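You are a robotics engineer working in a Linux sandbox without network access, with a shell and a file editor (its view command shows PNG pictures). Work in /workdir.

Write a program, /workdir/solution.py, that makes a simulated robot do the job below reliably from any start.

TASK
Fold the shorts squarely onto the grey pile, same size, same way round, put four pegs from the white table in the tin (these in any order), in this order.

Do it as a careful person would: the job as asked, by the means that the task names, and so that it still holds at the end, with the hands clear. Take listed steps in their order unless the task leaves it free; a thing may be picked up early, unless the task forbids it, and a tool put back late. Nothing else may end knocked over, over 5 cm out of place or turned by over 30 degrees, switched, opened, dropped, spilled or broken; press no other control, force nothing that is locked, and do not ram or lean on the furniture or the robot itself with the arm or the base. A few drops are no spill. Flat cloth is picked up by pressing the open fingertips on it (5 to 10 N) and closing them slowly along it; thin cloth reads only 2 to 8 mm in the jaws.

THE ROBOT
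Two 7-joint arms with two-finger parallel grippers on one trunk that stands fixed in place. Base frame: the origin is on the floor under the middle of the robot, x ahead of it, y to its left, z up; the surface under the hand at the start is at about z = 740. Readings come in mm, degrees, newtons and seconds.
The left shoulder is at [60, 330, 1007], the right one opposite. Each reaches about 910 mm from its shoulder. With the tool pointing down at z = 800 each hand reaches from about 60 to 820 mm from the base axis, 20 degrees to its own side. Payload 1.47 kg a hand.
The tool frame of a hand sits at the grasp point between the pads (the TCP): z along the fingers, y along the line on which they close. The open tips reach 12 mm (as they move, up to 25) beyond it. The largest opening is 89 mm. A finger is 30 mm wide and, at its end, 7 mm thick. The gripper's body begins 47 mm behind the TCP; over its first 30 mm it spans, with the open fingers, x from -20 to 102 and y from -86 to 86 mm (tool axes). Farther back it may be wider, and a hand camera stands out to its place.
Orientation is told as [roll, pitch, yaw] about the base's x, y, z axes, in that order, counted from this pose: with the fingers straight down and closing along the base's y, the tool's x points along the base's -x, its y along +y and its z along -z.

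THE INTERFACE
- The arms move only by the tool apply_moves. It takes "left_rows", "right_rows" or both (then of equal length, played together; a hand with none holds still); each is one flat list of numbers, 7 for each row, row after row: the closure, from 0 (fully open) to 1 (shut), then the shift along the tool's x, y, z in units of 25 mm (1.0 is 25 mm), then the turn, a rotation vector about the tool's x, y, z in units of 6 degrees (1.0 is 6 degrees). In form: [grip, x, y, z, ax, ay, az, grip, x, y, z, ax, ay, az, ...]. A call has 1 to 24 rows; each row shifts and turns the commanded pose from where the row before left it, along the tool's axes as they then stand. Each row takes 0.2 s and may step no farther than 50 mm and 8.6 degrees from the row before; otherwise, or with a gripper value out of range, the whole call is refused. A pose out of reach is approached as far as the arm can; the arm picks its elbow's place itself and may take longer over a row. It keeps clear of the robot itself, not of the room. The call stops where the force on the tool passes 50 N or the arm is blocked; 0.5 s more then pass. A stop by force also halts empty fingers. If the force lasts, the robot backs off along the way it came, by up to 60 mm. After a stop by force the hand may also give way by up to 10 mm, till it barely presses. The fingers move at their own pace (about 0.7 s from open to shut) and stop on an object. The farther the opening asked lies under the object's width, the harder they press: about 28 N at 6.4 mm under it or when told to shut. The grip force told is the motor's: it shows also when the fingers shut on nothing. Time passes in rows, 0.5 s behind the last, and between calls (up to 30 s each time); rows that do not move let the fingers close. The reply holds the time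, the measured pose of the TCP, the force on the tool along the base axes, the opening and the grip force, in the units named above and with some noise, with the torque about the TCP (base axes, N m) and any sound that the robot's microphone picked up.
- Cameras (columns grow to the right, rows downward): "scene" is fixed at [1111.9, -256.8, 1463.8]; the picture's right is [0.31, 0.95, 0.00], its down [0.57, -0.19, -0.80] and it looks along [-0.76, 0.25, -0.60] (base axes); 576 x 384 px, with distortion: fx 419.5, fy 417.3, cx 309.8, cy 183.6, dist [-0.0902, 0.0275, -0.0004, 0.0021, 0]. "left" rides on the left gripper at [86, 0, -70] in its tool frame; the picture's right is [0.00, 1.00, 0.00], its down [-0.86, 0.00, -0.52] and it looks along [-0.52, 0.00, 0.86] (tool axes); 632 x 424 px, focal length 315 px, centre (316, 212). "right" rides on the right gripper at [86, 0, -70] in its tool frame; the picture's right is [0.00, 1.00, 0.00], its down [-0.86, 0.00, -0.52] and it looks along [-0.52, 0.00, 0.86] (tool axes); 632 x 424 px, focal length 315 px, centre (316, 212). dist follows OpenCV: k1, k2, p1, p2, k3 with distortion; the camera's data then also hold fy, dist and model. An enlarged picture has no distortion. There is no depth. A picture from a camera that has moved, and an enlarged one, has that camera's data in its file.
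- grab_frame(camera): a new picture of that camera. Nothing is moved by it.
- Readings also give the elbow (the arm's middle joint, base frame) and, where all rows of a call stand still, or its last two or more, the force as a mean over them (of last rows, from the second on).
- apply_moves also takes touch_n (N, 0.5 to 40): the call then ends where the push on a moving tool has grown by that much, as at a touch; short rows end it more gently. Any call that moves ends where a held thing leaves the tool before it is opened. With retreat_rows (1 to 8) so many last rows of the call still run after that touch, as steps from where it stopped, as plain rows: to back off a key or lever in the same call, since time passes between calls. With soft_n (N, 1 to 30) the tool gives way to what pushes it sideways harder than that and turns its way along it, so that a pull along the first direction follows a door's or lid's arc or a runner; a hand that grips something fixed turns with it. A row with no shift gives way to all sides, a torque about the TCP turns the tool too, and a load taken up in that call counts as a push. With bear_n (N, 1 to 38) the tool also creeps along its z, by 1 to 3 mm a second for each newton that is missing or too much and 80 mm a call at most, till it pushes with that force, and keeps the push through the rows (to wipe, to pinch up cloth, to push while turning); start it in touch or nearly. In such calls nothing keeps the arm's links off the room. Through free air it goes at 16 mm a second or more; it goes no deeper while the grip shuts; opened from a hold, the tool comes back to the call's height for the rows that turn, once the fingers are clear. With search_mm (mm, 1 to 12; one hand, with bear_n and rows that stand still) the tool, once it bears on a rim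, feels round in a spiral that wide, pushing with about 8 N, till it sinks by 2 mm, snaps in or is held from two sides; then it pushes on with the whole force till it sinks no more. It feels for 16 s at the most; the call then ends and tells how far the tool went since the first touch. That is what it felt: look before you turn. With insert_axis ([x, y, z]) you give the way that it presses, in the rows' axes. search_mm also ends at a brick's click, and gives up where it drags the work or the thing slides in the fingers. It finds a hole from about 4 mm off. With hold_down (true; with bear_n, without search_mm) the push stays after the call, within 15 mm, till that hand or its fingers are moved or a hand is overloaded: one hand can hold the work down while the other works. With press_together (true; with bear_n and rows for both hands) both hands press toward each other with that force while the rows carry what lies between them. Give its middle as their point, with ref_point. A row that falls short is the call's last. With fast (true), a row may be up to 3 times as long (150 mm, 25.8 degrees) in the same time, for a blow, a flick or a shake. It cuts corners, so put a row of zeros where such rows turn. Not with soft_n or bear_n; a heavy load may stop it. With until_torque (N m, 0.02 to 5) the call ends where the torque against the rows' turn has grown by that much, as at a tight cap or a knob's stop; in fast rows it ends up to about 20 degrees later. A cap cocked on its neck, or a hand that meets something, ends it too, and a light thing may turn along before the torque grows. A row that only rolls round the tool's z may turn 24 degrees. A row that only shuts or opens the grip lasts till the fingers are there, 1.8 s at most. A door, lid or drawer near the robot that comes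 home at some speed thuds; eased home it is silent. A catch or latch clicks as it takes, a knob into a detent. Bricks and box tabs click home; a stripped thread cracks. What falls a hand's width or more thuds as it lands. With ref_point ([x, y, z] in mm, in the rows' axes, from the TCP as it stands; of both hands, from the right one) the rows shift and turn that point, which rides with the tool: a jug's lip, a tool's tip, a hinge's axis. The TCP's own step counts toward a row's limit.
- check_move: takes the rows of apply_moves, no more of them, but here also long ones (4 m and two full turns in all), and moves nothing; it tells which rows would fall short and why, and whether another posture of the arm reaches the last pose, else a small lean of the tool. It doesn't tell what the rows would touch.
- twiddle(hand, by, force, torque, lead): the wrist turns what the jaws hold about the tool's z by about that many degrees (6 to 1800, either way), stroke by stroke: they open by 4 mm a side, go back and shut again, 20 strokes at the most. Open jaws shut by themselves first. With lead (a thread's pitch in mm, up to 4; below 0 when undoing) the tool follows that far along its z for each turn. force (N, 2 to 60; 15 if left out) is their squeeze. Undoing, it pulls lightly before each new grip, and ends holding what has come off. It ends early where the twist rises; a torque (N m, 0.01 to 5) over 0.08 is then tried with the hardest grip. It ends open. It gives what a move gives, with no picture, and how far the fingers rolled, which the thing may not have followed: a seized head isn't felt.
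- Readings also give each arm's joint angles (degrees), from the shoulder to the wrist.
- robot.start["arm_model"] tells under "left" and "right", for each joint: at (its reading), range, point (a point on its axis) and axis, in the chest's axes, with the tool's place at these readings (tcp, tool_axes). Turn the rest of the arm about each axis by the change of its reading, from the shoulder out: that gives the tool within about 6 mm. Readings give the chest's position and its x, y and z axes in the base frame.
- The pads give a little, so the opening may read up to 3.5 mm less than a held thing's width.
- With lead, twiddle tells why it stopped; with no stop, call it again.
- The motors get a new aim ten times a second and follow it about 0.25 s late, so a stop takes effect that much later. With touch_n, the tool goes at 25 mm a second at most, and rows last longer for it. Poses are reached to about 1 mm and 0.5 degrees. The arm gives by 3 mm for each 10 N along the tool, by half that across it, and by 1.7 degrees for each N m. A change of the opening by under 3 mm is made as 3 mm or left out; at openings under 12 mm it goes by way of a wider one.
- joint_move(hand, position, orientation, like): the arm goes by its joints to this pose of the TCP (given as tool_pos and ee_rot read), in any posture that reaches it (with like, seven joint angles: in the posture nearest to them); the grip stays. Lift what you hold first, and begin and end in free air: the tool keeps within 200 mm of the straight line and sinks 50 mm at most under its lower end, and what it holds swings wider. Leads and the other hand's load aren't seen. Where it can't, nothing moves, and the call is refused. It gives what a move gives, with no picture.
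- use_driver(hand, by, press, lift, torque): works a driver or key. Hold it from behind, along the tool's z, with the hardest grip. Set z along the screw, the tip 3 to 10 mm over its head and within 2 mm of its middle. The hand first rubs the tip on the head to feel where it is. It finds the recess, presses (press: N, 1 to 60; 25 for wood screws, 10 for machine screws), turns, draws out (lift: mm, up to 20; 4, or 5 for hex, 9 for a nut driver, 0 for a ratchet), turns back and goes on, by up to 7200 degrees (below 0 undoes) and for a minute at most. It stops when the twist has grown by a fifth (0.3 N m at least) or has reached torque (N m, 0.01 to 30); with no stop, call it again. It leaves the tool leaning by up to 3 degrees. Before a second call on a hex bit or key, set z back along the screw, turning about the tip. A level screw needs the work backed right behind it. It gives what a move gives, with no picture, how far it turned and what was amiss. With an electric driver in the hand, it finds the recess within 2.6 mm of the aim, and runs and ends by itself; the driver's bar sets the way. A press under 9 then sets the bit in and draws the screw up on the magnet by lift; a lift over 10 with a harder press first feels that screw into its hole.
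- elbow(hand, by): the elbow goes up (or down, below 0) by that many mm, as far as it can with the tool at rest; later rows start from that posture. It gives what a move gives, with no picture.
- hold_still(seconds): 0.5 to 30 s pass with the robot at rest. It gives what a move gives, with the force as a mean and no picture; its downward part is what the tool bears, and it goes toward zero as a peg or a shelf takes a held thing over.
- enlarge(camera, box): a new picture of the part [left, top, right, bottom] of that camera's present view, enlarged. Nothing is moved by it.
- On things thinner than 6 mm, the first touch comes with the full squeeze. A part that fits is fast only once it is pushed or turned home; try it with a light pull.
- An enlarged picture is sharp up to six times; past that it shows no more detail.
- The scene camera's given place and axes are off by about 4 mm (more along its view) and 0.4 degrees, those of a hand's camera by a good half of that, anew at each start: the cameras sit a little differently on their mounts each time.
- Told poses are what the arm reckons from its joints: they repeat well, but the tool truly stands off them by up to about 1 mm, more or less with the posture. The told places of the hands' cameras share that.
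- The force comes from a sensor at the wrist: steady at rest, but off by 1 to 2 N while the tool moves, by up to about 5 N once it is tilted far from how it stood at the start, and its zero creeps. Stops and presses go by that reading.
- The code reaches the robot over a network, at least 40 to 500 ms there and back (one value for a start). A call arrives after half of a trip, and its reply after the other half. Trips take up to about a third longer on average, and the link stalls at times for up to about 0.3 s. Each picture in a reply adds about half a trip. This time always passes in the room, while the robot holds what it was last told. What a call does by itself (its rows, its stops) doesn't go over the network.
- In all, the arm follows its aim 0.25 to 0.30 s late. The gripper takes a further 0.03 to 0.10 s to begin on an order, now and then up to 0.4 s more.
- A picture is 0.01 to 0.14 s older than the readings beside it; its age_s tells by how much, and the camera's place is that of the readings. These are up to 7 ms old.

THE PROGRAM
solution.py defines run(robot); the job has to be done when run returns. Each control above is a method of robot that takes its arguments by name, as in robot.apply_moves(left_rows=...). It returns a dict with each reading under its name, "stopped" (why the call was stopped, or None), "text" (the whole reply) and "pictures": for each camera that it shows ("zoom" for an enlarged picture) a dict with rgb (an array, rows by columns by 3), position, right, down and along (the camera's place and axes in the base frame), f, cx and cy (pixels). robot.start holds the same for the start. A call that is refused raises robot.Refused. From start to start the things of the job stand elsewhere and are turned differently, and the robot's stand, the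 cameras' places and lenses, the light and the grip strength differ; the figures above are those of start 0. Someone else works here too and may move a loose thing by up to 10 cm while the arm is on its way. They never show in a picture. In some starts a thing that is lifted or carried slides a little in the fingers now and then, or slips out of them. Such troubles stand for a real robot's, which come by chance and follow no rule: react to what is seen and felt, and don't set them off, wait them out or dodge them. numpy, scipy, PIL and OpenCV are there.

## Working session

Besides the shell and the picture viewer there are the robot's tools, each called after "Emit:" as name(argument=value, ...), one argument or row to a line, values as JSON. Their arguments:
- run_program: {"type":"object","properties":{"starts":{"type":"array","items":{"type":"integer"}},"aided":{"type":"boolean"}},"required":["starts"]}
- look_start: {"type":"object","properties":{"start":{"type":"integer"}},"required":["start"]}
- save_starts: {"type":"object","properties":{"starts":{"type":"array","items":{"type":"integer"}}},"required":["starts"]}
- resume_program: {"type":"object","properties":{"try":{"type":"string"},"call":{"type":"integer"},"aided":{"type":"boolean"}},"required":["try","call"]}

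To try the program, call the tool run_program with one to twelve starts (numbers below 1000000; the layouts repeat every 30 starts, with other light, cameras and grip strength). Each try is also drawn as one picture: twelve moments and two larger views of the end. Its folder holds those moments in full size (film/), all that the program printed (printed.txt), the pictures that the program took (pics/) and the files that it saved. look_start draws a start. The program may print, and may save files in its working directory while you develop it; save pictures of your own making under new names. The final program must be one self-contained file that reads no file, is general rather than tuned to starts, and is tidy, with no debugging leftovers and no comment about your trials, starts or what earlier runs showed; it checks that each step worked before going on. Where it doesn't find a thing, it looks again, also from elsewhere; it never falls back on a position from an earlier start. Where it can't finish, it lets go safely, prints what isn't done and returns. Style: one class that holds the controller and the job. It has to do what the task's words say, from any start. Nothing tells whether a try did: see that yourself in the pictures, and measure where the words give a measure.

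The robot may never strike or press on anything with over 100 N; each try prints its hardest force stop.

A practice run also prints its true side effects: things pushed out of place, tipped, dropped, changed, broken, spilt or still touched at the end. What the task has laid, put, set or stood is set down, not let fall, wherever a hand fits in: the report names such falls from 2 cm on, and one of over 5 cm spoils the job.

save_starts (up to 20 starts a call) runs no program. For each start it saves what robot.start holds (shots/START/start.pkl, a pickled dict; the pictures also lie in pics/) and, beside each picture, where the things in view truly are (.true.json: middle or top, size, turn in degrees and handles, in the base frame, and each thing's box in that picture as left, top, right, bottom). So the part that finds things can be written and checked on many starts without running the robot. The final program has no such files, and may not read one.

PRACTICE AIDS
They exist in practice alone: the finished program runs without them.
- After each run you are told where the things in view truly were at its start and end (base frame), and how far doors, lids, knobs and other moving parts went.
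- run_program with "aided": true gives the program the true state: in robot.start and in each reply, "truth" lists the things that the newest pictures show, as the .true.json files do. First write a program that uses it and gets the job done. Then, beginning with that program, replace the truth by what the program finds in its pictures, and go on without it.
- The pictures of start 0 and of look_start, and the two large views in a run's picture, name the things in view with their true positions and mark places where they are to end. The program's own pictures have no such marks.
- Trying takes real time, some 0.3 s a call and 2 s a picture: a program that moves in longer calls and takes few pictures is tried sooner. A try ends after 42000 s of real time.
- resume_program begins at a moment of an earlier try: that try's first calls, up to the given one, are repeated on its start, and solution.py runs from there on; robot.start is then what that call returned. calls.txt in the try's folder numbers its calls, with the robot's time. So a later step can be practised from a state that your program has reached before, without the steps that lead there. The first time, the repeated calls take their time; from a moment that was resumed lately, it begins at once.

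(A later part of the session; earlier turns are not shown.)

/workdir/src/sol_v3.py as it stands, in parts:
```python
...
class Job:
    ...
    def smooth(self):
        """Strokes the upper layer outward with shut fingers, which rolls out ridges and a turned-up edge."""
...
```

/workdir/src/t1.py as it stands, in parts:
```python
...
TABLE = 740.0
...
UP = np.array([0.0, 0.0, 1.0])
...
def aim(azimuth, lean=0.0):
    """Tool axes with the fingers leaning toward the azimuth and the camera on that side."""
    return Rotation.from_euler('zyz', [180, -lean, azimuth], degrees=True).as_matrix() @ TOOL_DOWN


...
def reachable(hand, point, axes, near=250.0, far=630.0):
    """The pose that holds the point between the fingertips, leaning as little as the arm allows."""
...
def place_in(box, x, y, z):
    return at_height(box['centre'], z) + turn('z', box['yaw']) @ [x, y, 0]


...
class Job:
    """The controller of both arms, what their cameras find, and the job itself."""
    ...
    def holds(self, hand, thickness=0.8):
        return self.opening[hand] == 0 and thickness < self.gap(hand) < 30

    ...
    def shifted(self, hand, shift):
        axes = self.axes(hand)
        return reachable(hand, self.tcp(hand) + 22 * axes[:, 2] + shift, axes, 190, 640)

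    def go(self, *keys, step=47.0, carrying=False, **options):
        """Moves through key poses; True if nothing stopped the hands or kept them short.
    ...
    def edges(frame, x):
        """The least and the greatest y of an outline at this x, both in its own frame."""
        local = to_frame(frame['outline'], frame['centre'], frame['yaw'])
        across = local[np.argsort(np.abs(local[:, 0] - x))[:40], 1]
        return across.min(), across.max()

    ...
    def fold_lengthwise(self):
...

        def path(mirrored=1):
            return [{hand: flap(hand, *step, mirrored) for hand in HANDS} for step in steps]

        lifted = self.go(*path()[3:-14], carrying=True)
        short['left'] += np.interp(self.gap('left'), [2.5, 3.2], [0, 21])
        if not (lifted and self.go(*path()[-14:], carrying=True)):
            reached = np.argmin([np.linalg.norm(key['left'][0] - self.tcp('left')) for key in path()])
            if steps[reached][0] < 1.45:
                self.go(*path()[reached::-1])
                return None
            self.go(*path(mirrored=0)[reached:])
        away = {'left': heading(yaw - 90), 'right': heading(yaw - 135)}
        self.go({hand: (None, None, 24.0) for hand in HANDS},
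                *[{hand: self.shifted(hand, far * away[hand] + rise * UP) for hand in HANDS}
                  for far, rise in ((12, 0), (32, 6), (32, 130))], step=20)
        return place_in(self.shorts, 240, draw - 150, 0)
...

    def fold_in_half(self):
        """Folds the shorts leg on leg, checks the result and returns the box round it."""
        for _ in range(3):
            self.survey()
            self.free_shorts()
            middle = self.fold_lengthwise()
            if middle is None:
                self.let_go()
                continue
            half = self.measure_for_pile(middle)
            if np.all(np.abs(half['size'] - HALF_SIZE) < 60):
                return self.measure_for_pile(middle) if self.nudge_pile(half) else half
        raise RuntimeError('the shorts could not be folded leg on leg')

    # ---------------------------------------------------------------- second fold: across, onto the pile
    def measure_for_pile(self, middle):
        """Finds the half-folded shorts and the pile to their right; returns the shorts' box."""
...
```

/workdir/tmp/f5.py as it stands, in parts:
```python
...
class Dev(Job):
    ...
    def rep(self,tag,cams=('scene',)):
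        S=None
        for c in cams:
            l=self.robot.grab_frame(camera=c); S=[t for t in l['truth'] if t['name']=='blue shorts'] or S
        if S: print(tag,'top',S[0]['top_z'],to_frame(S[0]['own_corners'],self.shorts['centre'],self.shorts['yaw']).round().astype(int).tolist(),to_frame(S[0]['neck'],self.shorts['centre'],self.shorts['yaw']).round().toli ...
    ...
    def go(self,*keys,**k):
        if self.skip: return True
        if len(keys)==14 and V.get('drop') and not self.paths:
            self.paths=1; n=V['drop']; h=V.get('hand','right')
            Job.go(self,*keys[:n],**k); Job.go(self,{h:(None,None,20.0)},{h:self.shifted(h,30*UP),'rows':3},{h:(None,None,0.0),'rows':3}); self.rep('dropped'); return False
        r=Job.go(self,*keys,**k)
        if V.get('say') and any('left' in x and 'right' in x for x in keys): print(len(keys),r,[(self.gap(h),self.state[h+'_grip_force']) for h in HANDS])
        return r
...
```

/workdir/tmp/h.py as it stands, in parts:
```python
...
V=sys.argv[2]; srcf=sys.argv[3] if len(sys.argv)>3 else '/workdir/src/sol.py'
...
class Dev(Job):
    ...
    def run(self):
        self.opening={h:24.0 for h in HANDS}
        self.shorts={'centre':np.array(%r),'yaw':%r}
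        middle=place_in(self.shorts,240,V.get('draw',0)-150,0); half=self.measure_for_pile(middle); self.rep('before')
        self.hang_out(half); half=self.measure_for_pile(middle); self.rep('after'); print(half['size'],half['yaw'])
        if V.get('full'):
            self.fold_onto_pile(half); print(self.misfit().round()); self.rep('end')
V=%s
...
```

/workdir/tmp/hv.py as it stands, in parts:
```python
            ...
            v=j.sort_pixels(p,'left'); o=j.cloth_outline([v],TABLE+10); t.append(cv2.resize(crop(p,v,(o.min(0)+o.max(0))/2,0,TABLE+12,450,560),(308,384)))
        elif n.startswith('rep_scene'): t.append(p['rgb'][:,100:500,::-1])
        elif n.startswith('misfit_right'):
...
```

View /workdir/tmp/a.png

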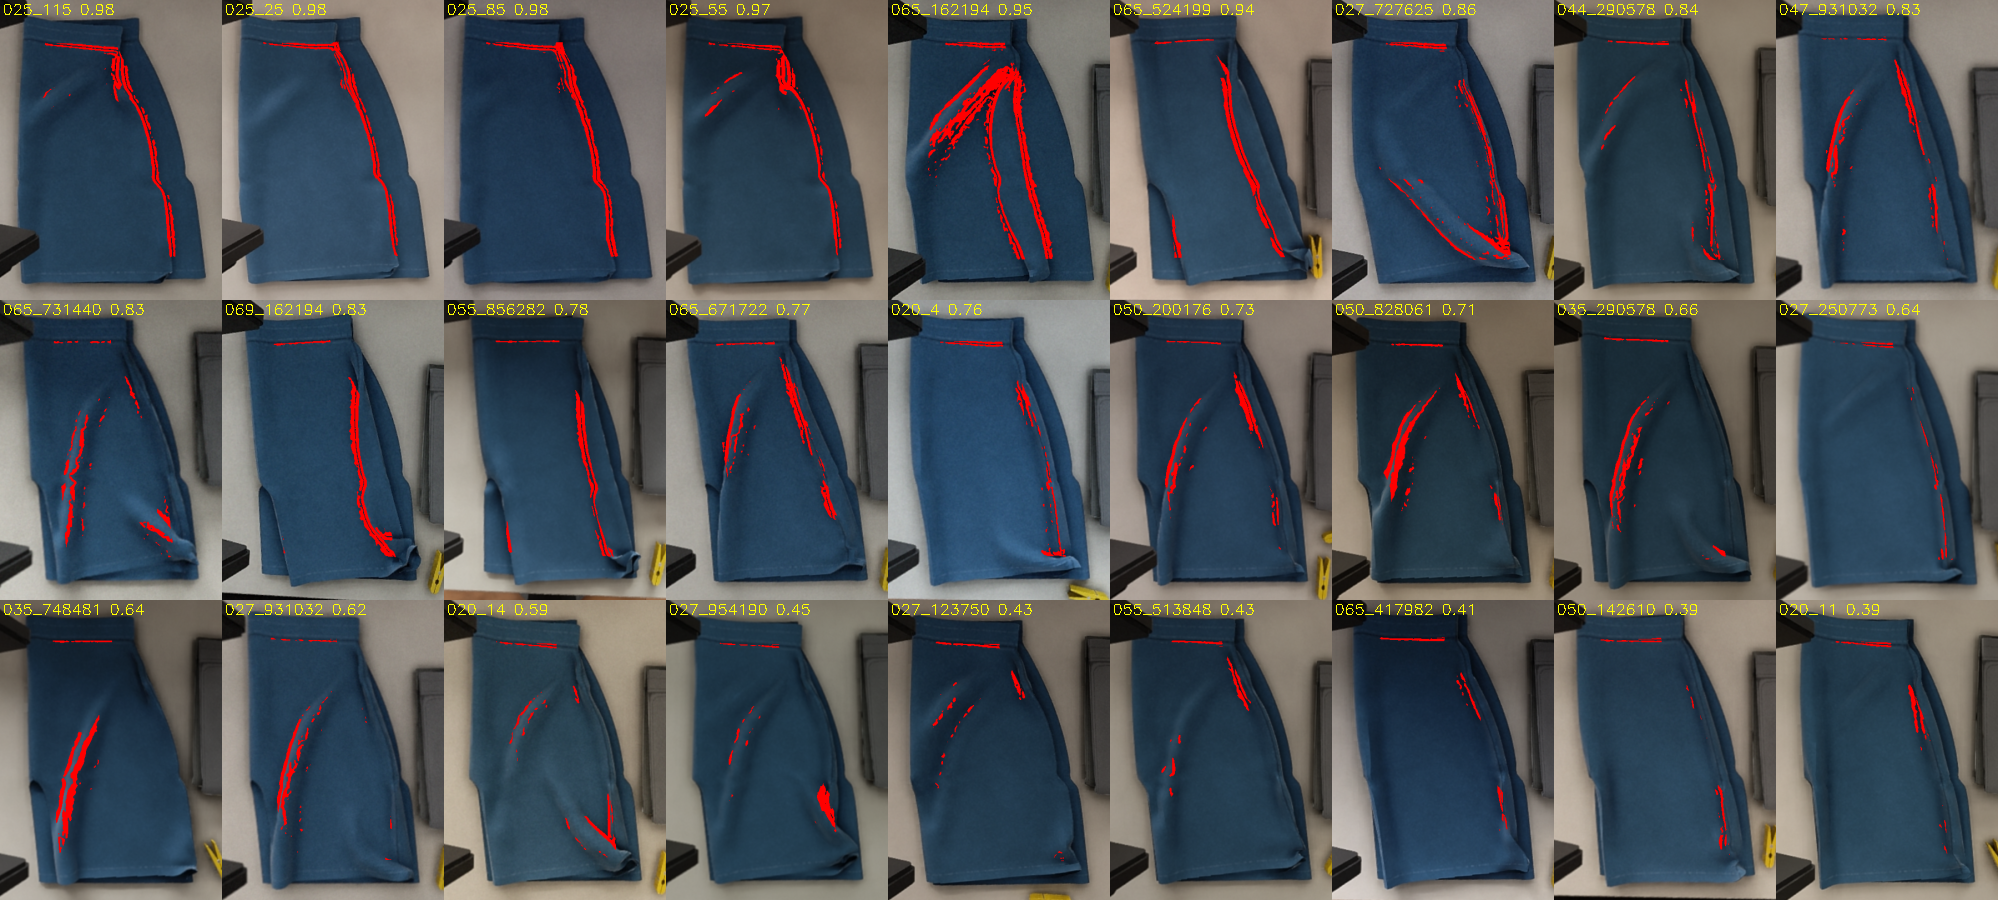

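```bash
cd /workdir && cp src/sol.py src/t1.py; python - <<'EOF'
s=open('/workdir/src/t1.py').read()
s=s.replace('''    def fold_in_half(self):
''','''    def smooth(self, half):
        """Strokes the upper leg toward its outer edge, just above the flat cloth, so that only what stands up is caught."""
        lines = {hand: x - half['size'][0] / 2 for hand, x in zip(('right', 'left'), V.get('xs', (90, 300)))}
        ends = {hand: np.add(self.edges(half, x), (V.get('end', (20, 30))[hand == 'left'], -V.get('begin', 45))) for hand, x in lines.items()}

        def stroke(part, height):
            return {hand: (*reachable(hand, place_in(half, x, ends[hand] @ [part, 1 - part], TABLE + height),
                                      aim(half['yaw'] - 90), 190, 635), V.get('opening', 14.0)) for hand, x in lines.items()}

        h = V.get('h', 12)
        self.go(stroke(0, 80), stroke(0, 30))
        self.go(stroke(0, h), *[stroke(part, h) for part in (0.25, 0.5, 0.75, 1)], step=15)
        self.go(stroke(1, 60), stroke(1, 140))

    def hang_out(self, half):
        self.smooth(half)

    def fold_in_half(self):
''')
open('/workdir/src/t1.py','w').write(s)
EOF
sed -i "s/self.rep('before')/self.rep('before',('left',))/; s/self.rep('after')/self.rep('after',('left',))/; s/; self.rep('end')//" tmp/h.py
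python tmp/h.py runs/065_start162194 "dict(full=1)" src/t1.py; for s in 524199 671722 731440 672900; do python - <<EOF
s=''.join(l.split()[3][0] for l in open('/workdir/runs/065_start$s/calls.txt')); print($s,'resume at',s.index('ajjagg')+4)
EOF
done
```

```text
resume at 37
524199 resume at 38
671722 resume at 45
731440 resume at 39
672900 resume at 38
```

Emit:
resume_program(
  try="065_start162194",
  call=37,
  aided=true,
)

```text
start 162194: the program crashed; ended at 161 s after 30 calls; force stops 0; side effects: shorts is still touched; picture: runs/072_start162194/film.png
truly, at the start (base frame, mm): blue shorts middle [463.0, 70.0, 742.0], its own corners (two of the hem, then the upper outer ends) [[225.0, 388.0, 745.0], [225.0, -248.0, 745.0], [705.0, -128.0, 746.0], [704.0, 265.0, 750.0]], the middle of its top edge [705.0, 70.0, 742.0], 100% lying open; peg middle [247.0, -280.0, 748.0], turned -13.0 degrees; peg tin top [460.0, 427.0, 744.0], turned -90.0 degrees; peg middle [211.0, 457.0, 748.0], turned 98.0 degrees; peg middle [239.0, -461.0, 748.0], turned 45.0 degrees; peg middle [293.0, 405.0, 748.0], turned -178.0 degrees; tin middle [460.0, 427.0, 763.0], turned -90.0 degrees; folded grey shorts middle [477.0, -402.0, 764.0], turned -88.0 degrees; folded grey shorts middle [482.0, -395.0, 748.0], turned -91.0 degrees
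truly, at the end (base frame, mm): blue shorts middle [476.0, -133.0, 753.0], its own corners (two of the hem, then the upper outer ends) [[291.0, -236.0, 760.0], [289.0, -260.0, 742.0], [663.0, -223.0, 742.0], [658.0, -226.0, 758.0]], the middle of its top edge [676.0, -149.0, 762.0], 35% lying open; peg middle [247.0, -280.0, 748.0], turned -13.0 degrees; peg tin top [463.0, 456.0, 744.0], turned -90.0 degrees; peg middle [211.0, 457.0, 748.0], turned 98.0 degrees; peg middle [239.0, -461.0, 748.0], turned 45.0 degrees; peg middle [293.0, 409.0, 748.0], turned 175.0 degrees; folded grey shorts middle [482.0, -395.0, 748.0], turned -91.0 degrees; folded grey shorts middle [477.0, -402.0, 764.0], turned -88.0 degrees
before top 774.0 [[4, -203], [-5, -318], [469, -196], [453, -166]] [469.0, 3.0] [88.8, 88.5]
after top 792.0 [[-3, -300], [-16, -319], [465, -232], [463, -232]] [449.0, -159.0] [88.8, 88.8]
[474.79556153 256.9021963 ] -3.5679165679175524
Traceback (most recent call last):
  File "solution.py", line 1039, in run
    cls(p).run()
    ~~~~~~~~~~^^
  File "solution.py", line 987, in run
    self.fold_onto_pile(half); print(self.misfit().round())
    ~~~~~~~~~~~~~~~~~~~^^^^^^
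  File "solution.py", line 710, in fold_onto_pile
    across = self.take_crease(half, drop, opening)
  File "solution.py", line 1032, in inner
    r=f(self,*a,**k); self.robot.log('   =',n,brief(r)); return r
  File "solution.py", line 695, in take_crease
    raise RuntimeError('the half-folded shorts could not be pinched up')
RuntimeError: the half-folded shorts could not be pinched up
```

```bash
cd /workdir && python tmp/h.py runs/065_start524199 "dict(full=1)" src/t1.py
```

```text
resume at 38
```

Emit:
resume_program(
  try="065_start524199",
  call=38,
  aided=true,
)

```text
start 524199: the program ran to its end; ended at 180 s after 38 calls; force stops 0; side effects: none; picture: runs/073_start524199/film.png
truly, at the start (base frame, mm): blue shorts middle [463.0, 20.0, 742.0], its own corners (two of the hem, then the upper outer ends) [[225.0, 338.0, 745.0], [225.0, -298.0, 745.0], [705.0, -178.0, 746.0], [704.0, 215.0, 750.0]], the middle of its top edge [705.0, 20.0, 742.0], 100% lying open; peg middle [307.0, 365.0, 748.0], turned 8.0 degrees; peg tin top [460.0, 377.0, 744.0], turned -90.0 degrees; peg middle [270.0, -313.0, 748.0], turned 3.0 degrees; peg middle [242.0, -418.0, 748.0], turned -178.0 degrees; peg middle [297.0, 442.0, 748.0], turned -34.0 degrees; tin middle [460.0, 377.0, 763.0], turned -90.0 degrees
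truly, at the end (base frame, mm): blue shorts middle [465.0, -445.0, 788.0], its own corners (two of the hem, then the upper outer ends) [[472.0, -604.0, 773.0], [540.0, -565.0, 777.0], [592.0, -470.0, 773.0], [614.0, -514.0, 761.0]], the middle of its top edge [630.0, -392.0, 799.0], 28% lying open; peg middle [307.0, 365.0, 748.0], turned 8.0 degrees; peg tin top [461.0, 403.0, 744.0], turned -90.0 degrees; peg middle [271.0, -322.0, 748.0], turned -4.0 degrees; peg middle [242.0, -418.0, 748.0], turned -178.0 degrees; peg middle [297.0, 442.0, 748.0], turned -34.0 degrees; folded grey shorts middle [479.0, -458.0, 764.0], turned -89.0 degrees; folded grey shorts middle [484.0, -452.0, 748.0], turned -92.0 degrees; tin middle [461.0, 403.0, 762.0], turned -90.0 degrees
before top 775.0 [[53, -311], [-5, -326], [468, -188], [461, -189]] [451.0, 2.0] [88.7, 88.7]
after top 784.0 [[50, -349], [-7, -326], [465, -196], [461, -212]] [441.0, -153.0] [88.7, 88.7]
[479.12126821 284.53076444] -0.7391729978419443
[ 12.  -3.  24. -28.]
```

```bash
cd /workdir; python tmp/w.py 072 073; python tmp/hv.py 072 073
```

```text
Traceback (most recent call last):
  File "/workdir/tmp/w.py", line 12, in <module>
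    p,T,_=pickle.load(open(sorted(glob.glob(d+'/misfit_right*.pkl'))[-1],'rb'))
                           ~~~~~~~~~~~~~~~~~~~~~~~~~~~~~~~~~~~~~~~~~^^^^
IndexError: list index out of range
```

View /workdir/tmp/a.png

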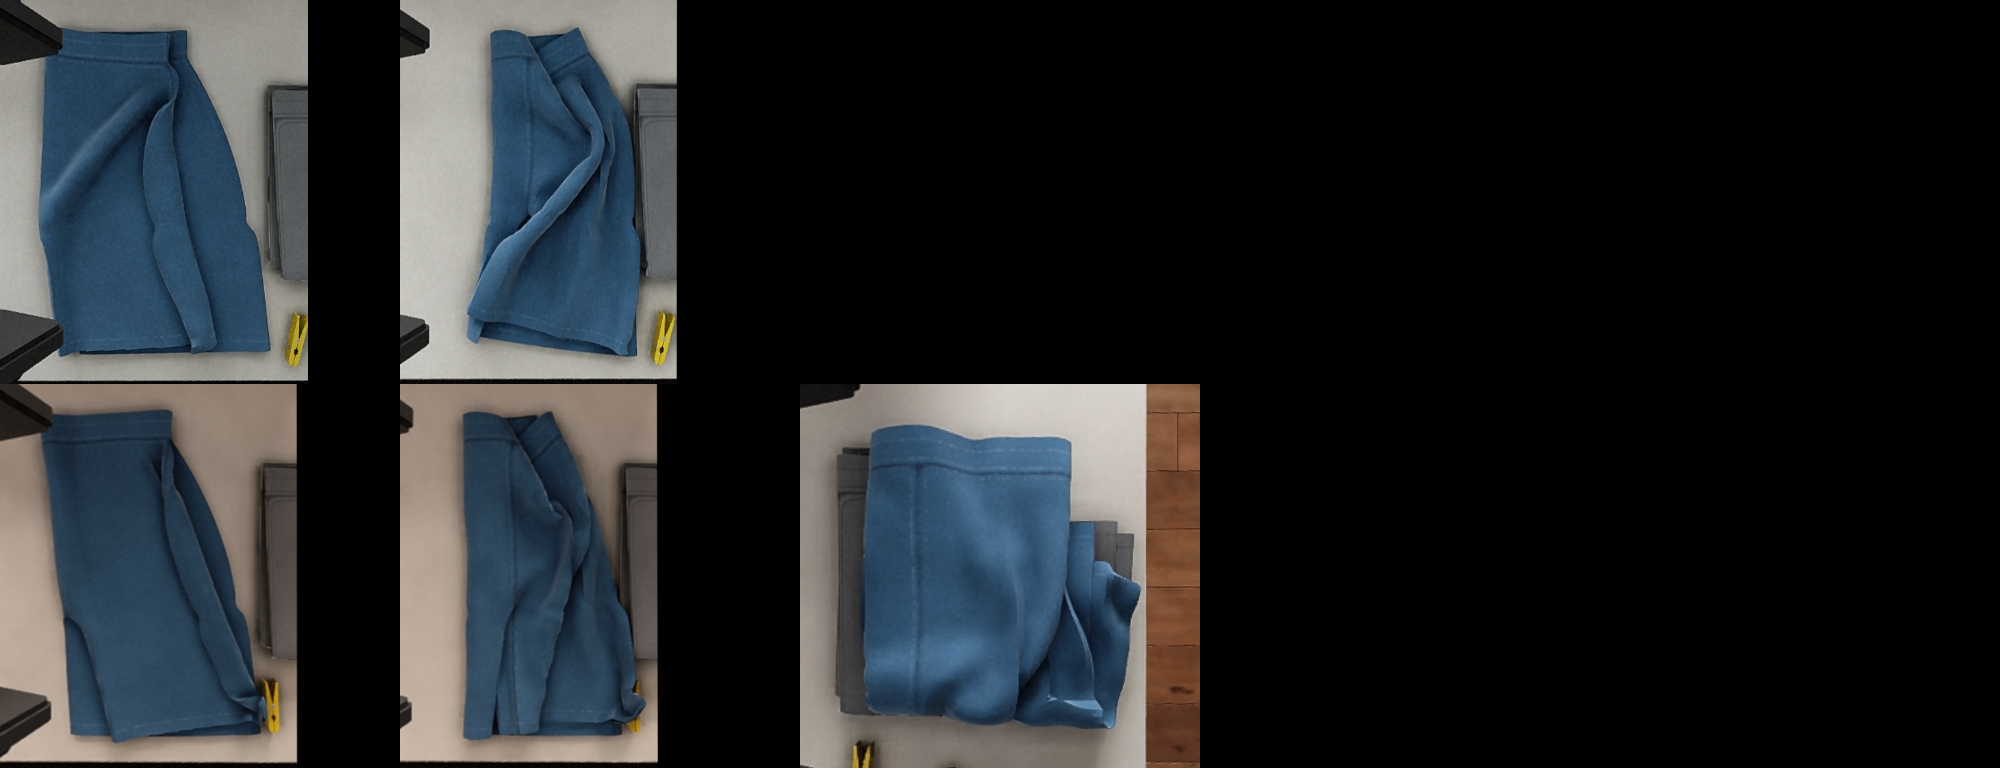

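```bash
cd /workdir && grep -h 'smooth' runs/072*/log.txt runs/073*/log.txt | cut -c1-200; python - <<'EOF'
s=open('/workdir/src/t1.py').read()
s=s.replace("if steps[reached][0] < 1.45:","if steps[reached][0] < V.get('limit', 1.45):")
open('/workdir/src/t1.py','w').write(s)
s=open('/workdir/tmp/f5.py').read()
s=s.replace("if len(keys)==14 and V.get('drop') and not self.paths:","if len(keys)==14 and 'drop' in V and not self.paths:")
s=s.replace("Job.go(self,*keys[:n],**k); Job.go(self,{h:(None,None,20.0)},{h:self.shifted(h,30*UP),'rows':3},{h:(None,None,0.0),'rows':3}); self.rep('dropped'); return False",
 "Job.go(self,*keys[:n],{**keys[n],h:(*keys[n][h],14.0)},*keys[n+1:n+3]); Job.go(self,{h:(None,None,0.0)}); self.rep('dropped'); return False")
open('/workdir/tmp/f5.py','w').write(s)
EOF
python tmp/f5.py runs/065_start162194 "dict(drop=1,limit=0.5,full=0)" src/t1.py
```

```text
[7] hang_out>smooth t=93.6  | l [523,46,767] f=[0,0,0] gap=14.1 q=[9,30,24,110,-17,44,-47] | r [312,36,767] f=[0,0,0] gap=14.1 q=[31,14,24,134,-10,34,153]
[8] hang_out>smooth t=98.8  | l [526,-161,749] f=[0,1,1] gap=14.1 q=[34,56,21,67,-20,60,-33] | r [317,-219,748] f=[0,1,1] gap=14.1 q=[14,-11,11,167,6,23,109]
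[9] hang_out>smooth t=100.6  | l [524,-162,877] f=[0,0,0] gap=14.1 q=[34,49,23,59,-18,75,-35] | r [315,-217,876] f=[0,0,0] gap=14.1 q=[14,-35,10,159,7,56,108]
[7] hang_out>smooth t=101.2  | l [518,-43,768] f=[0,0,0] gap=14.4 q=[20,37,23,98,-18,49,-40] | r [307,-63,766] f=[0,0,0] gap=14.0 q=[18,0,29,151,-1,29,138]
[8] hang_out>smooth t=105.7  | l [516,-215,748] f=[-1,1,1] gap=14.0 q=[42,66,20,48,-20,67,-33] | r [307,-273,748] f=[0,0,0] gap=14.0 q=[5,-14,10,170,6,27,99]
[9] hang_out>smooth t=107.4  | l [517,-210,877] f=[0,0,0] gap=14.4 q=[40,54,21,50,-18,74,-33] | r [308,-273,877] f=[0,0,0] gap=14.0 q=[5,-41,8,163,6,59,98]
resume at 29
```

Emit:
resume_program(
  try="065_start162194",
  call=29,
  aided=true,
)

```text
start 162194: the program ran to its end; ended at 88 s after 13 calls; force stops 0; side effects: none; picture: runs/074_start162194/film.png
truly, at the start (base frame, mm): blue shorts middle [463.0, 70.0, 742.0], its own corners (two of the hem, then the upper outer ends) [[225.0, 388.0, 745.0], [225.0, -248.0, 745.0], [705.0, -128.0, 746.0], [704.0, 265.0, 750.0]], the middle of its top edge [705.0, 70.0, 742.0], 100% lying open; peg middle [247.0, -280.0, 748.0], turned -13.0 degrees; peg tin top [460.0, 427.0, 744.0], turned -90.0 degrees; peg middle [211.0, 457.0, 748.0], turned 98.0 degrees; peg middle [239.0, -461.0, 748.0], turned 45.0 degrees; peg middle [293.0, 405.0, 748.0], turned -178.0 degrees; tin middle [460.0, 427.0, 763.0], turned -90.0 degrees; folded grey shorts middle [477.0, -402.0, 764.0], turned -88.0 degrees; folded grey shorts middle [482.0, -395.0, 748.0], turned -91.0 degrees
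truly, at the end (base frame, mm): blue shorts middle [476.0, -22.0, 750.0], its own corners (two of the hem, then the upper outer ends) [[279.0, 95.0, 766.0], [228.0, -243.0, 744.0], [703.0, -121.0, 745.0], [686.0, -98.0, 771.0]], the middle of its top edge [702.0, 78.0, 744.0], 55% lying open; peg middle [247.0, -280.0, 748.0], turned -13.0 degrees; peg tin top [463.0, 456.0, 744.0], turned -90.0 degrees; peg middle [211.0, 457.0, 748.0], turned 98.0 degrees; peg middle [239.0, -461.0, 748.0], turned 45.0 degrees; peg middle [293.0, 409.0, 748.0], turned 175.0 degrees; folded grey shorts middle [477.0, -402.0, 764.0], turned -88.0 degrees; folded grey shorts middle [482.0, -395.0, 748.0], turned -91.0 degrees
truly, parts that move: kitchen scale tare button slides from 0 (shut) to 2 (open) mm: -0 at the start, -0 to -0 on the way, -0 at the end
dropped top 895.0 [[37, 25], [-6, -317], [469, -196], [458, -64]] [469.0, 3.0] [(2.4, 27.9), (0.0, 22.5)]
[479.77333805 357.36909699]
half top 796.0 [[46, 20], [-6, -317], [469, -197], [452, -174]] [469.0, 2.0] [(88.8, 0.0), (88.8, 0.0)]
```

```bash
cd /workdir && python tmp/f5.py runs/065_start162194 "dict(drop=5,limit=0.5,full=0)" src/t1.py
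```

```text
resume at 29
```

Emit:
resume_program(
  try="065_start162194",
  call=29,
  aided=true,
)

```text
start 162194: the program ran to its end; ended at 88 s after 13 calls; force stops 0; side effects: none; picture: runs/075_start162194/film.png
truly, at the start (base frame, mm): blue shorts middle [463.0, 70.0, 742.0], its own corners (two of the hem, then the upper outer ends) [[225.0, 388.0, 745.0], [225.0, -248.0, 745.0], [705.0, -128.0, 746.0], [704.0, 265.0, 750.0]], the middle of its top edge [705.0, 70.0, 742.0], 100% lying open; peg middle [247.0, -280.0, 748.0], turned -13.0 degrees; peg tin top [460.0, 427.0, 744.0], turned -90.0 degrees; peg middle [211.0, 457.0, 748.0], turned 98.0 degrees; peg middle [239.0, -461.0, 748.0], turned 45.0 degrees; peg middle [293.0, 405.0, 748.0], turned -178.0 degrees; tin middle [460.0, 427.0, 763.0], turned -90.0 degrees; folded grey shorts middle [477.0, -402.0, 764.0], turned -88.0 degrees; folded grey shorts middle [482.0, -395.0, 748.0], turned -91.0 degrees
truly, at the end (base frame, mm): blue shorts middle [467.0, -35.0, 748.0], its own corners (two of the hem, then the upper outer ends) [[245.0, 4.0, 761.0], [229.0, -244.0, 744.0], [703.0, -120.0, 745.0], [689.0, -94.0, 770.0]], the middle of its top edge [702.0, 78.0, 743.0], 55% lying open; peg middle [247.0, -280.0, 748.0], turned -13.0 degrees; peg tin top [463.0, 456.0, 744.0], turned -90.0 degrees; peg middle [211.0, 457.0, 748.0], turned 98.0 degrees; peg middle [239.0, -461.0, 748.0], turned 45.0 degrees; peg middle [293.0, 409.0, 748.0], turned 175.0 degrees; folded grey shorts middle [477.0, -402.0, 764.0], turned -88.0 degrees; folded grey shorts middle [482.0, -395.0, 748.0], turned -91.0 degrees
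truly, parts that move: kitchen scale tare button slides from 0 (shut) to 2 (open) mm: -0 at the start, -0 to -0 on the way, -0 at the end
dropped top 839.0 [[9, -75], [-5, -318], [469, -196], [456, -118]] [469.0, 3.0] [(2.4, 27.9), (0.0, 20.2)]
[478.4103719  341.09076411]
half top 782.0 [[12, -71], [-5, -318], [469, -196], [455, -170]] [469.0, 2.0] [(88.8, 0.1), (88.8, 0.0)]
```

```bash
cd /workdir; python tmp/hv.py 074 075
```

```text
(no output)
```

View /workdir/tmp/a.png

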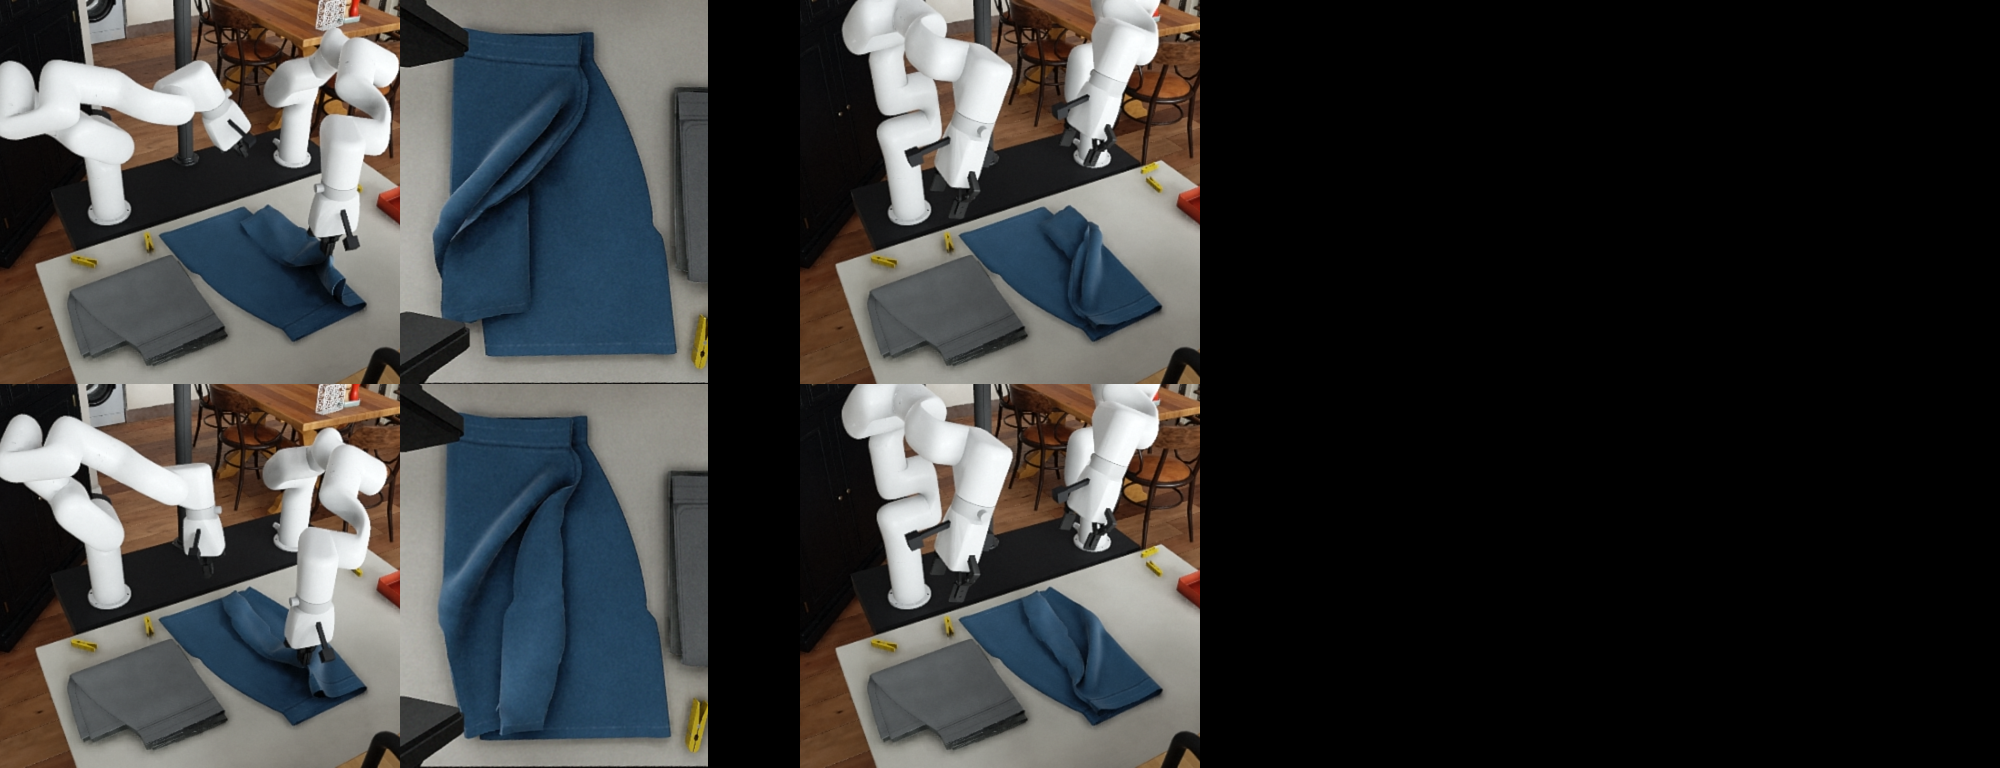

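```bash
cd /workdir && cp src/sol.py src/t1.py; python - <<'EOF'
s=open('/workdir/src/t1.py').read()
s=s.replace("if steps[reached][0] < 1.45:","if steps[reached][0] < (1.45 if self.holds('right') else V.get('limit', 0.85)):")
s=s.replace('''    def fold_in_half(self):
''','''    def stroke_leg(self, half):
        """Sweeps a leg that lies in pleats toward its outer edge, so high that flat cloth is not caught."""
        x = V.get('x', 80) - half['size'][0] / 2
        right, left = self.edges(half, x)

        def over(y, height):
            point = place_in(half, x, y, TABLE + height)
            return {'left': (*reachable('left', point, aim(half['yaw'] - 90), far=635), V.get('opening', 30.0))}

        way = np.linspace(left - V.get('begin', 15), right + V.get('end', 12), 6)
        self.go(over(way[0], 110), over(way[0], 50))
        self.go(*[over(y, V.get('h', 14)) for y in way], step=15)
        self.go(over(way[-1], 60), over(way[-1] + 60, 160))

    def hang_out(self, half):
        self.stroke_leg(half)

    def fold_in_half(self):
''')
s=s.replace('''            half = self.measure_for_pile(middle)
            if np.all(''','''            half = self.measure_for_pile(middle)
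            for _ in range(V.get('strokes', 0)):
                self.stroke_leg(half)
                half = self.measure_for_pile(middle); self.rep('stroked', ('left',))
            if np.all(''')
open('/workdir/src/t1.py','w').write(s)
EOF
python tmp/f5.py runs/065_start162194 "dict(drop=1,strokes=2,full=0)" src/t1.py
```

```text
resume at 29
```

Emit:
resume_program(
  try="065_start162194",
  call=29,
  aided=true,
)

```text
start 162194: the program ran to its end; ended at 122 s after 32 calls; force stops 0; side effects: none; picture: runs/076_start162194/film.png
truly, at the start (base frame, mm): blue shorts middle [463.0, 70.0, 742.0], its own corners (two of the hem, then the upper outer ends) [[225.0, 388.0, 745.0], [225.0, -248.0, 745.0], [705.0, -128.0, 746.0], [704.0, 265.0, 750.0]], the middle of its top edge [705.0, 70.0, 742.0], 100% lying open; peg middle [247.0, -280.0, 748.0], turned -13.0 degrees; peg tin top [460.0, 427.0, 744.0], turned -90.0 degrees; peg middle [211.0, 457.0, 748.0], turned 98.0 degrees; peg middle [239.0, -461.0, 748.0], turned 45.0 degrees; peg middle [293.0, 405.0, 748.0], turned -178.0 degrees; tin middle [460.0, 427.0, 763.0], turned -90.0 degrees; folded grey shorts middle [477.0, -402.0, 764.0], turned -88.0 degrees; folded grey shorts middle [482.0, -395.0, 748.0], turned -91.0 degrees
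truly, at the end (base frame, mm): blue shorts middle [449.0, -104.0, 750.0], its own corners (two of the hem, then the upper outer ends) [[332.0, -264.0, 790.0], [253.0, -304.0, 741.0], [687.0, -97.0, 744.0], [670.0, -87.0, 763.0]], the middle of its top edge [608.0, 85.0, 747.0], 43% lying open; peg middle [247.0, -312.0, 748.0], turned -20.0 degrees; peg tin top [463.0, 456.0, 744.0], turned -90.0 degrees; peg middle [211.0, 457.0, 748.0], turned 98.0 degrees; peg middle [239.0, -461.0, 748.0], turned 45.0 degrees; peg middle [293.0, 409.0, 748.0], turned 175.0 degrees; folded grey shorts middle [478.0, -405.0, 764.0], turned -87.0 degrees; folded grey shorts middle [484.0, -399.0, 748.0], turned -90.0 degrees
truly, parts that move: kitchen scale tare button slides from 0 (shut) to 2 (open) mm: -0 at the start, -0 to -0 on the way, -0 at the end
dropped top 895.0 [[44, 29], [-6, -317], [469, -196], [458, -64]] [469.0, 3.0] [(2.4, 27.9), (0.0, 22.7)]
stroked top 790.0 [[49, -187], [-5, -317], [469, -196], [452, -174]] [469.0, 2.0] [(88.8, 0.0), (88.8, 0.0)]
stroked top 800.0 [[98, -339], [19, -379], [453, -173], [436, -163]] [375.0, 9.0] [(88.8, 0.1), (88.8, 0.0)]
[468.76869473 365.02069499]
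half top 800.0 [[98, -339], [19, -379], [453, -173], [436, -163]] [375.0, 9.0] [(88.8, 0.1), (88.8, 0.0)]
```

```bash
cd /workdir && python tmp/f5.py runs/065_start162194 "dict(drop=5,strokes=2,full=0)" src/t1.py
```

```text
resume at 29
```

Emit:
resume_program(
  try="065_start162194",
  call=29,
  aided=true,
)

```text
start 162194: the program ran to its end; ended at 120 s after 31 calls; force stops 0; side effects: none; picture: runs/077_start162194/film.png
truly, at the start (base frame, mm): blue shorts middle [463.0, 70.0, 742.0], its own corners (two of the hem, then the upper outer ends) [[225.0, 388.0, 745.0], [225.0, -248.0, 745.0], [705.0, -128.0, 746.0], [704.0, 265.0, 750.0]], the middle of its top edge [705.0, 70.0, 742.0], 100% lying open; peg middle [247.0, -280.0, 748.0], turned -13.0 degrees; peg tin top [460.0, 427.0, 744.0], turned -90.0 degrees; peg middle [211.0, 457.0, 748.0], turned 98.0 degrees; peg middle [239.0, -461.0, 748.0], turned 45.0 degrees; peg middle [293.0, 405.0, 748.0], turned -178.0 degrees; tin middle [460.0, 427.0, 763.0], turned -90.0 degrees; folded grey shorts middle [477.0, -402.0, 764.0], turned -88.0 degrees; folded grey shorts middle [482.0, -395.0, 748.0], turned -91.0 degrees
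truly, at the end (base frame, mm): blue shorts middle [437.0, -124.0, 751.0], its own corners (two of the hem, then the upper outer ends) [[282.0, -317.0, 743.0], [247.0, -310.0, 741.0], [675.0, -88.0, 744.0], [662.0, -76.0, 759.0]], the middle of its top edge [567.0, 78.0, 744.0], 42% lying open; peg middle [247.0, -320.0, 748.0], turned -21.0 degrees; peg tin top [463.0, 456.0, 744.0], turned -90.0 degrees; peg middle [211.0, 457.0, 748.0], turned 98.0 degrees; peg middle [239.0, -461.0, 748.0], turned 45.0 degrees; peg middle [293.0, 409.0, 748.0], turned 175.0 degrees; folded grey shorts middle [485.0, -418.0, 764.0], turned -85.0 degrees; folded grey shorts middle [488.0, -408.0, 748.0], turned -88.0 degrees
truly, parts that move: kitchen scale tare button slides from 0 (shut) to 2 (open) mm: -0 at the start, -0 to -0 on the way, -0 at the end
dropped top 839.0 [[9, -75], [-5, -318], [469, -196], [456, -118]] [469.0, 3.0] [(2.4, 27.9), (0.0, 20.2)]
stroked top 784.0 [[19, -283], [-5, -320], [470, -196], [457, -181]] [467.0, 2.0] [(88.8, 0.0), (88.8, 0.1)]
stroked top 787.0 [[48, -392], [13, -385], [441, -164], [429, -152]] [334.0, 2.0] [(88.8, 0.2), (88.8, 0.0)]
[462.51080037 376.20100902]
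half top 787.0 [[48, -392], [13, -385], [441, -164], [429, -152]] [334.0, 2.0] [(88.8, 0.2), (88.8, 0.0)]
```

```bash
cd /workdir; sed -i "s/elif n.startswith('rep_scene')/elif n.startswith('rep_scene') and len(t)<0/" tmp/hv.py; python tmp/hv.py 076 077; grep -h stroke_leg runs/07[67]*/log.txt | cut -c1-150
```

```text
[13] fold_in_half>stroke_leg t=90.6  | l [304,90,787] f=[0,0,0] gap=30.0 q=[2,-10,45,154,12,34,-54]
[14] fold_in_half>stroke_leg t=96.2  | l [307,-175,752] f=[0,0,0] gap=30.0 q=[32,38,36,105,-30,46,-6]
[15] fold_in_half>stroke_leg t=97.9  | l [308,-226,751] f=[0,0,0] gap=30.0 q=[39,46,34,92,-30,52,-5]
[16] fold_in_half>stroke_leg t=99.5  | l [304,-166,897] f=[0,0,0] gap=30.0 q=[27,23,43,101,-18,62,-14]
[23] fold_in_half>stroke_leg t=108.5  | l [306,55,786] f=[0,0,0] gap=29.7 q=[2,-3,46,149,4,33,-45]
[24] fold_in_half>stroke_leg t=114.0  | l [307,-224,751] f=[0,3,2] gap=29.7 q=[39,46,34,92,-30,52,-5]
[25] fold_in_half>stroke_leg t=115.6  | l [306,-165,896] f=[0,0,0] gap=29.7 q=[27,23,43,101,-17,62,-14]
[13] fold_in_half>stroke_leg t=90.4  | l [304,63,786] f=[0,0,0] gap=30.0 q=[2,-5,47,150,6,33,-47]
[14] fold_in_half>stroke_leg t=95.8  | l [306,-226,751] f=[0,0,0] gap=30.0 q=[39,46,34,92,-30,52,-5]
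[15] fold_in_half>stroke_leg t=97.4  | l [304,-164,897] f=[0,0,0] gap=30.0 q=[26,23,43,102,-18,62,-14]
[22] fold_in_half>stroke_leg t=106.4  | l [303,30,787] f=[0,0,0] gap=29.7 q=[5,0,46,146,-1,34,-38]
[23] fold_in_half>stroke_leg t=111.9  | l [307,-228,752] f=[0,3,3] gap=29.7 q=[40,46,33,90,-30,53,-5]
[24] fold_in_half>stroke_leg t=113.6  | l [306,-166,895] f=[0,0,0] gap=29.7 q=[27,23,42,101,-17,62,-14]
```

View /workdir/tmp/a.png

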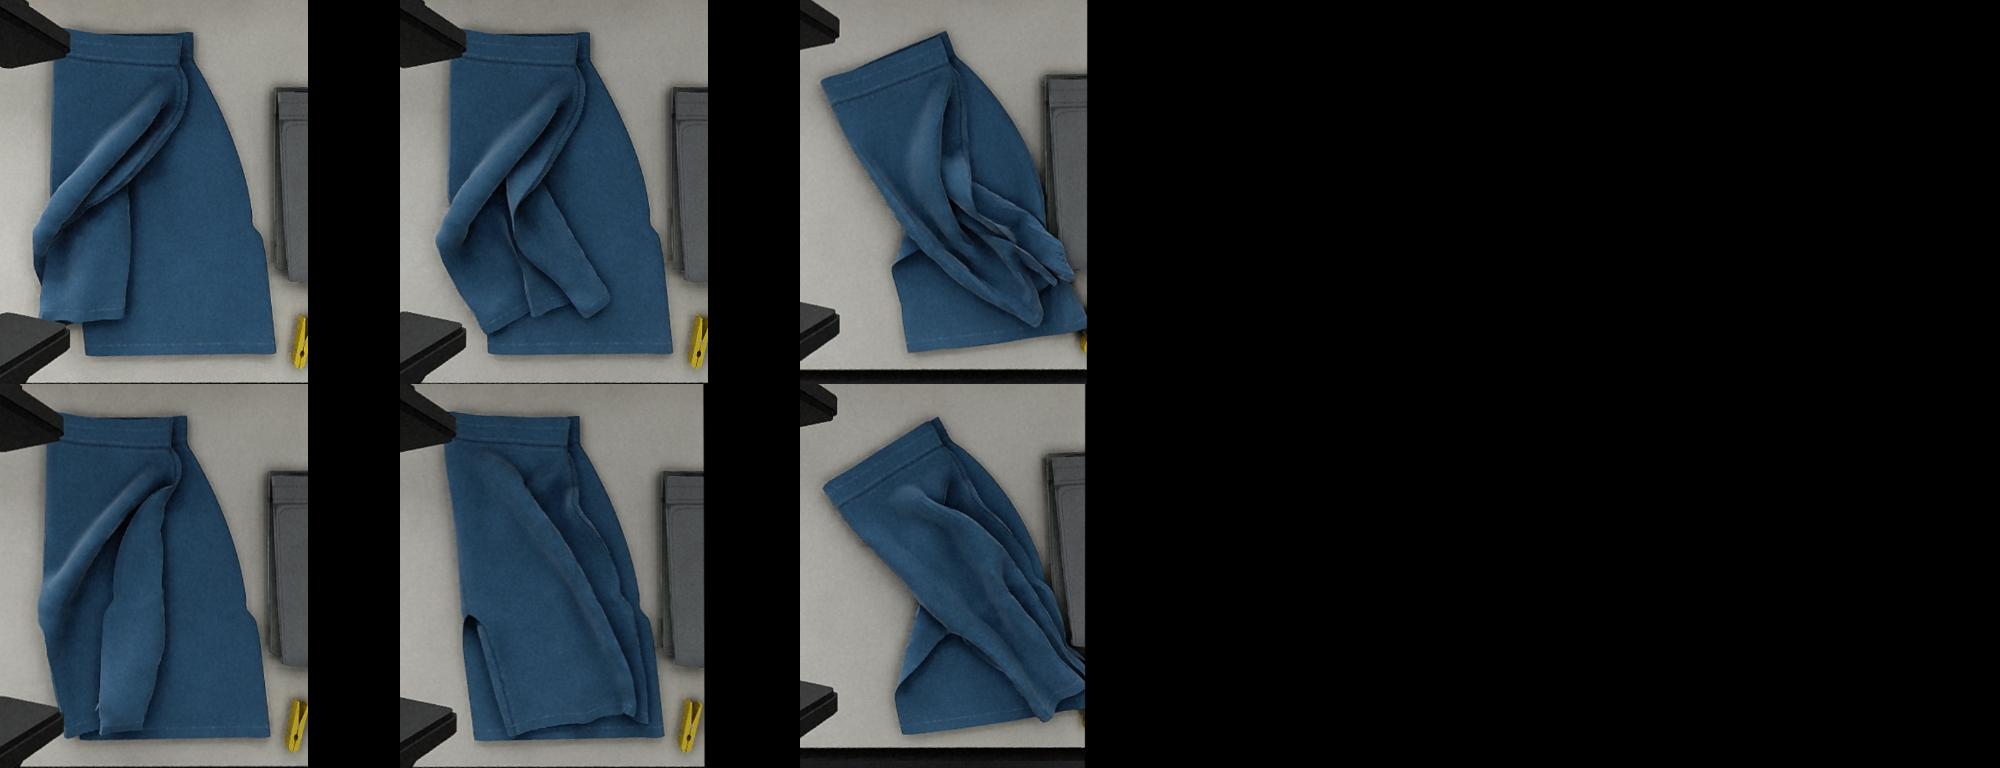

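```bash
cd /workdir && ls runs/055_start589193/pics | grep png; python - <<'EOF'
import cv2,glob,numpy as np
fs=[f for f in sorted(glob.glob('/workdir/runs/055_start589193/pics/*.png')) if 'left' in f]
t=[cv2.imread(f) for f in fs[-5:-2]]
cv2.imwrite('/workdir/tmp/a.png',np.hstack(t))
EOF
```

```text
000_left.png
000_right.png
000_scene.png
005_left.png
006_right.png
008_left.png
029_left.png
030_right.png
051_left.png
052_right.png
053_scene.png
056_left.png
057_right.png
058_scene.png
061_left.png
062_right.png
063_scene.png
066_left.png
067_right.png
068_scene.png
```

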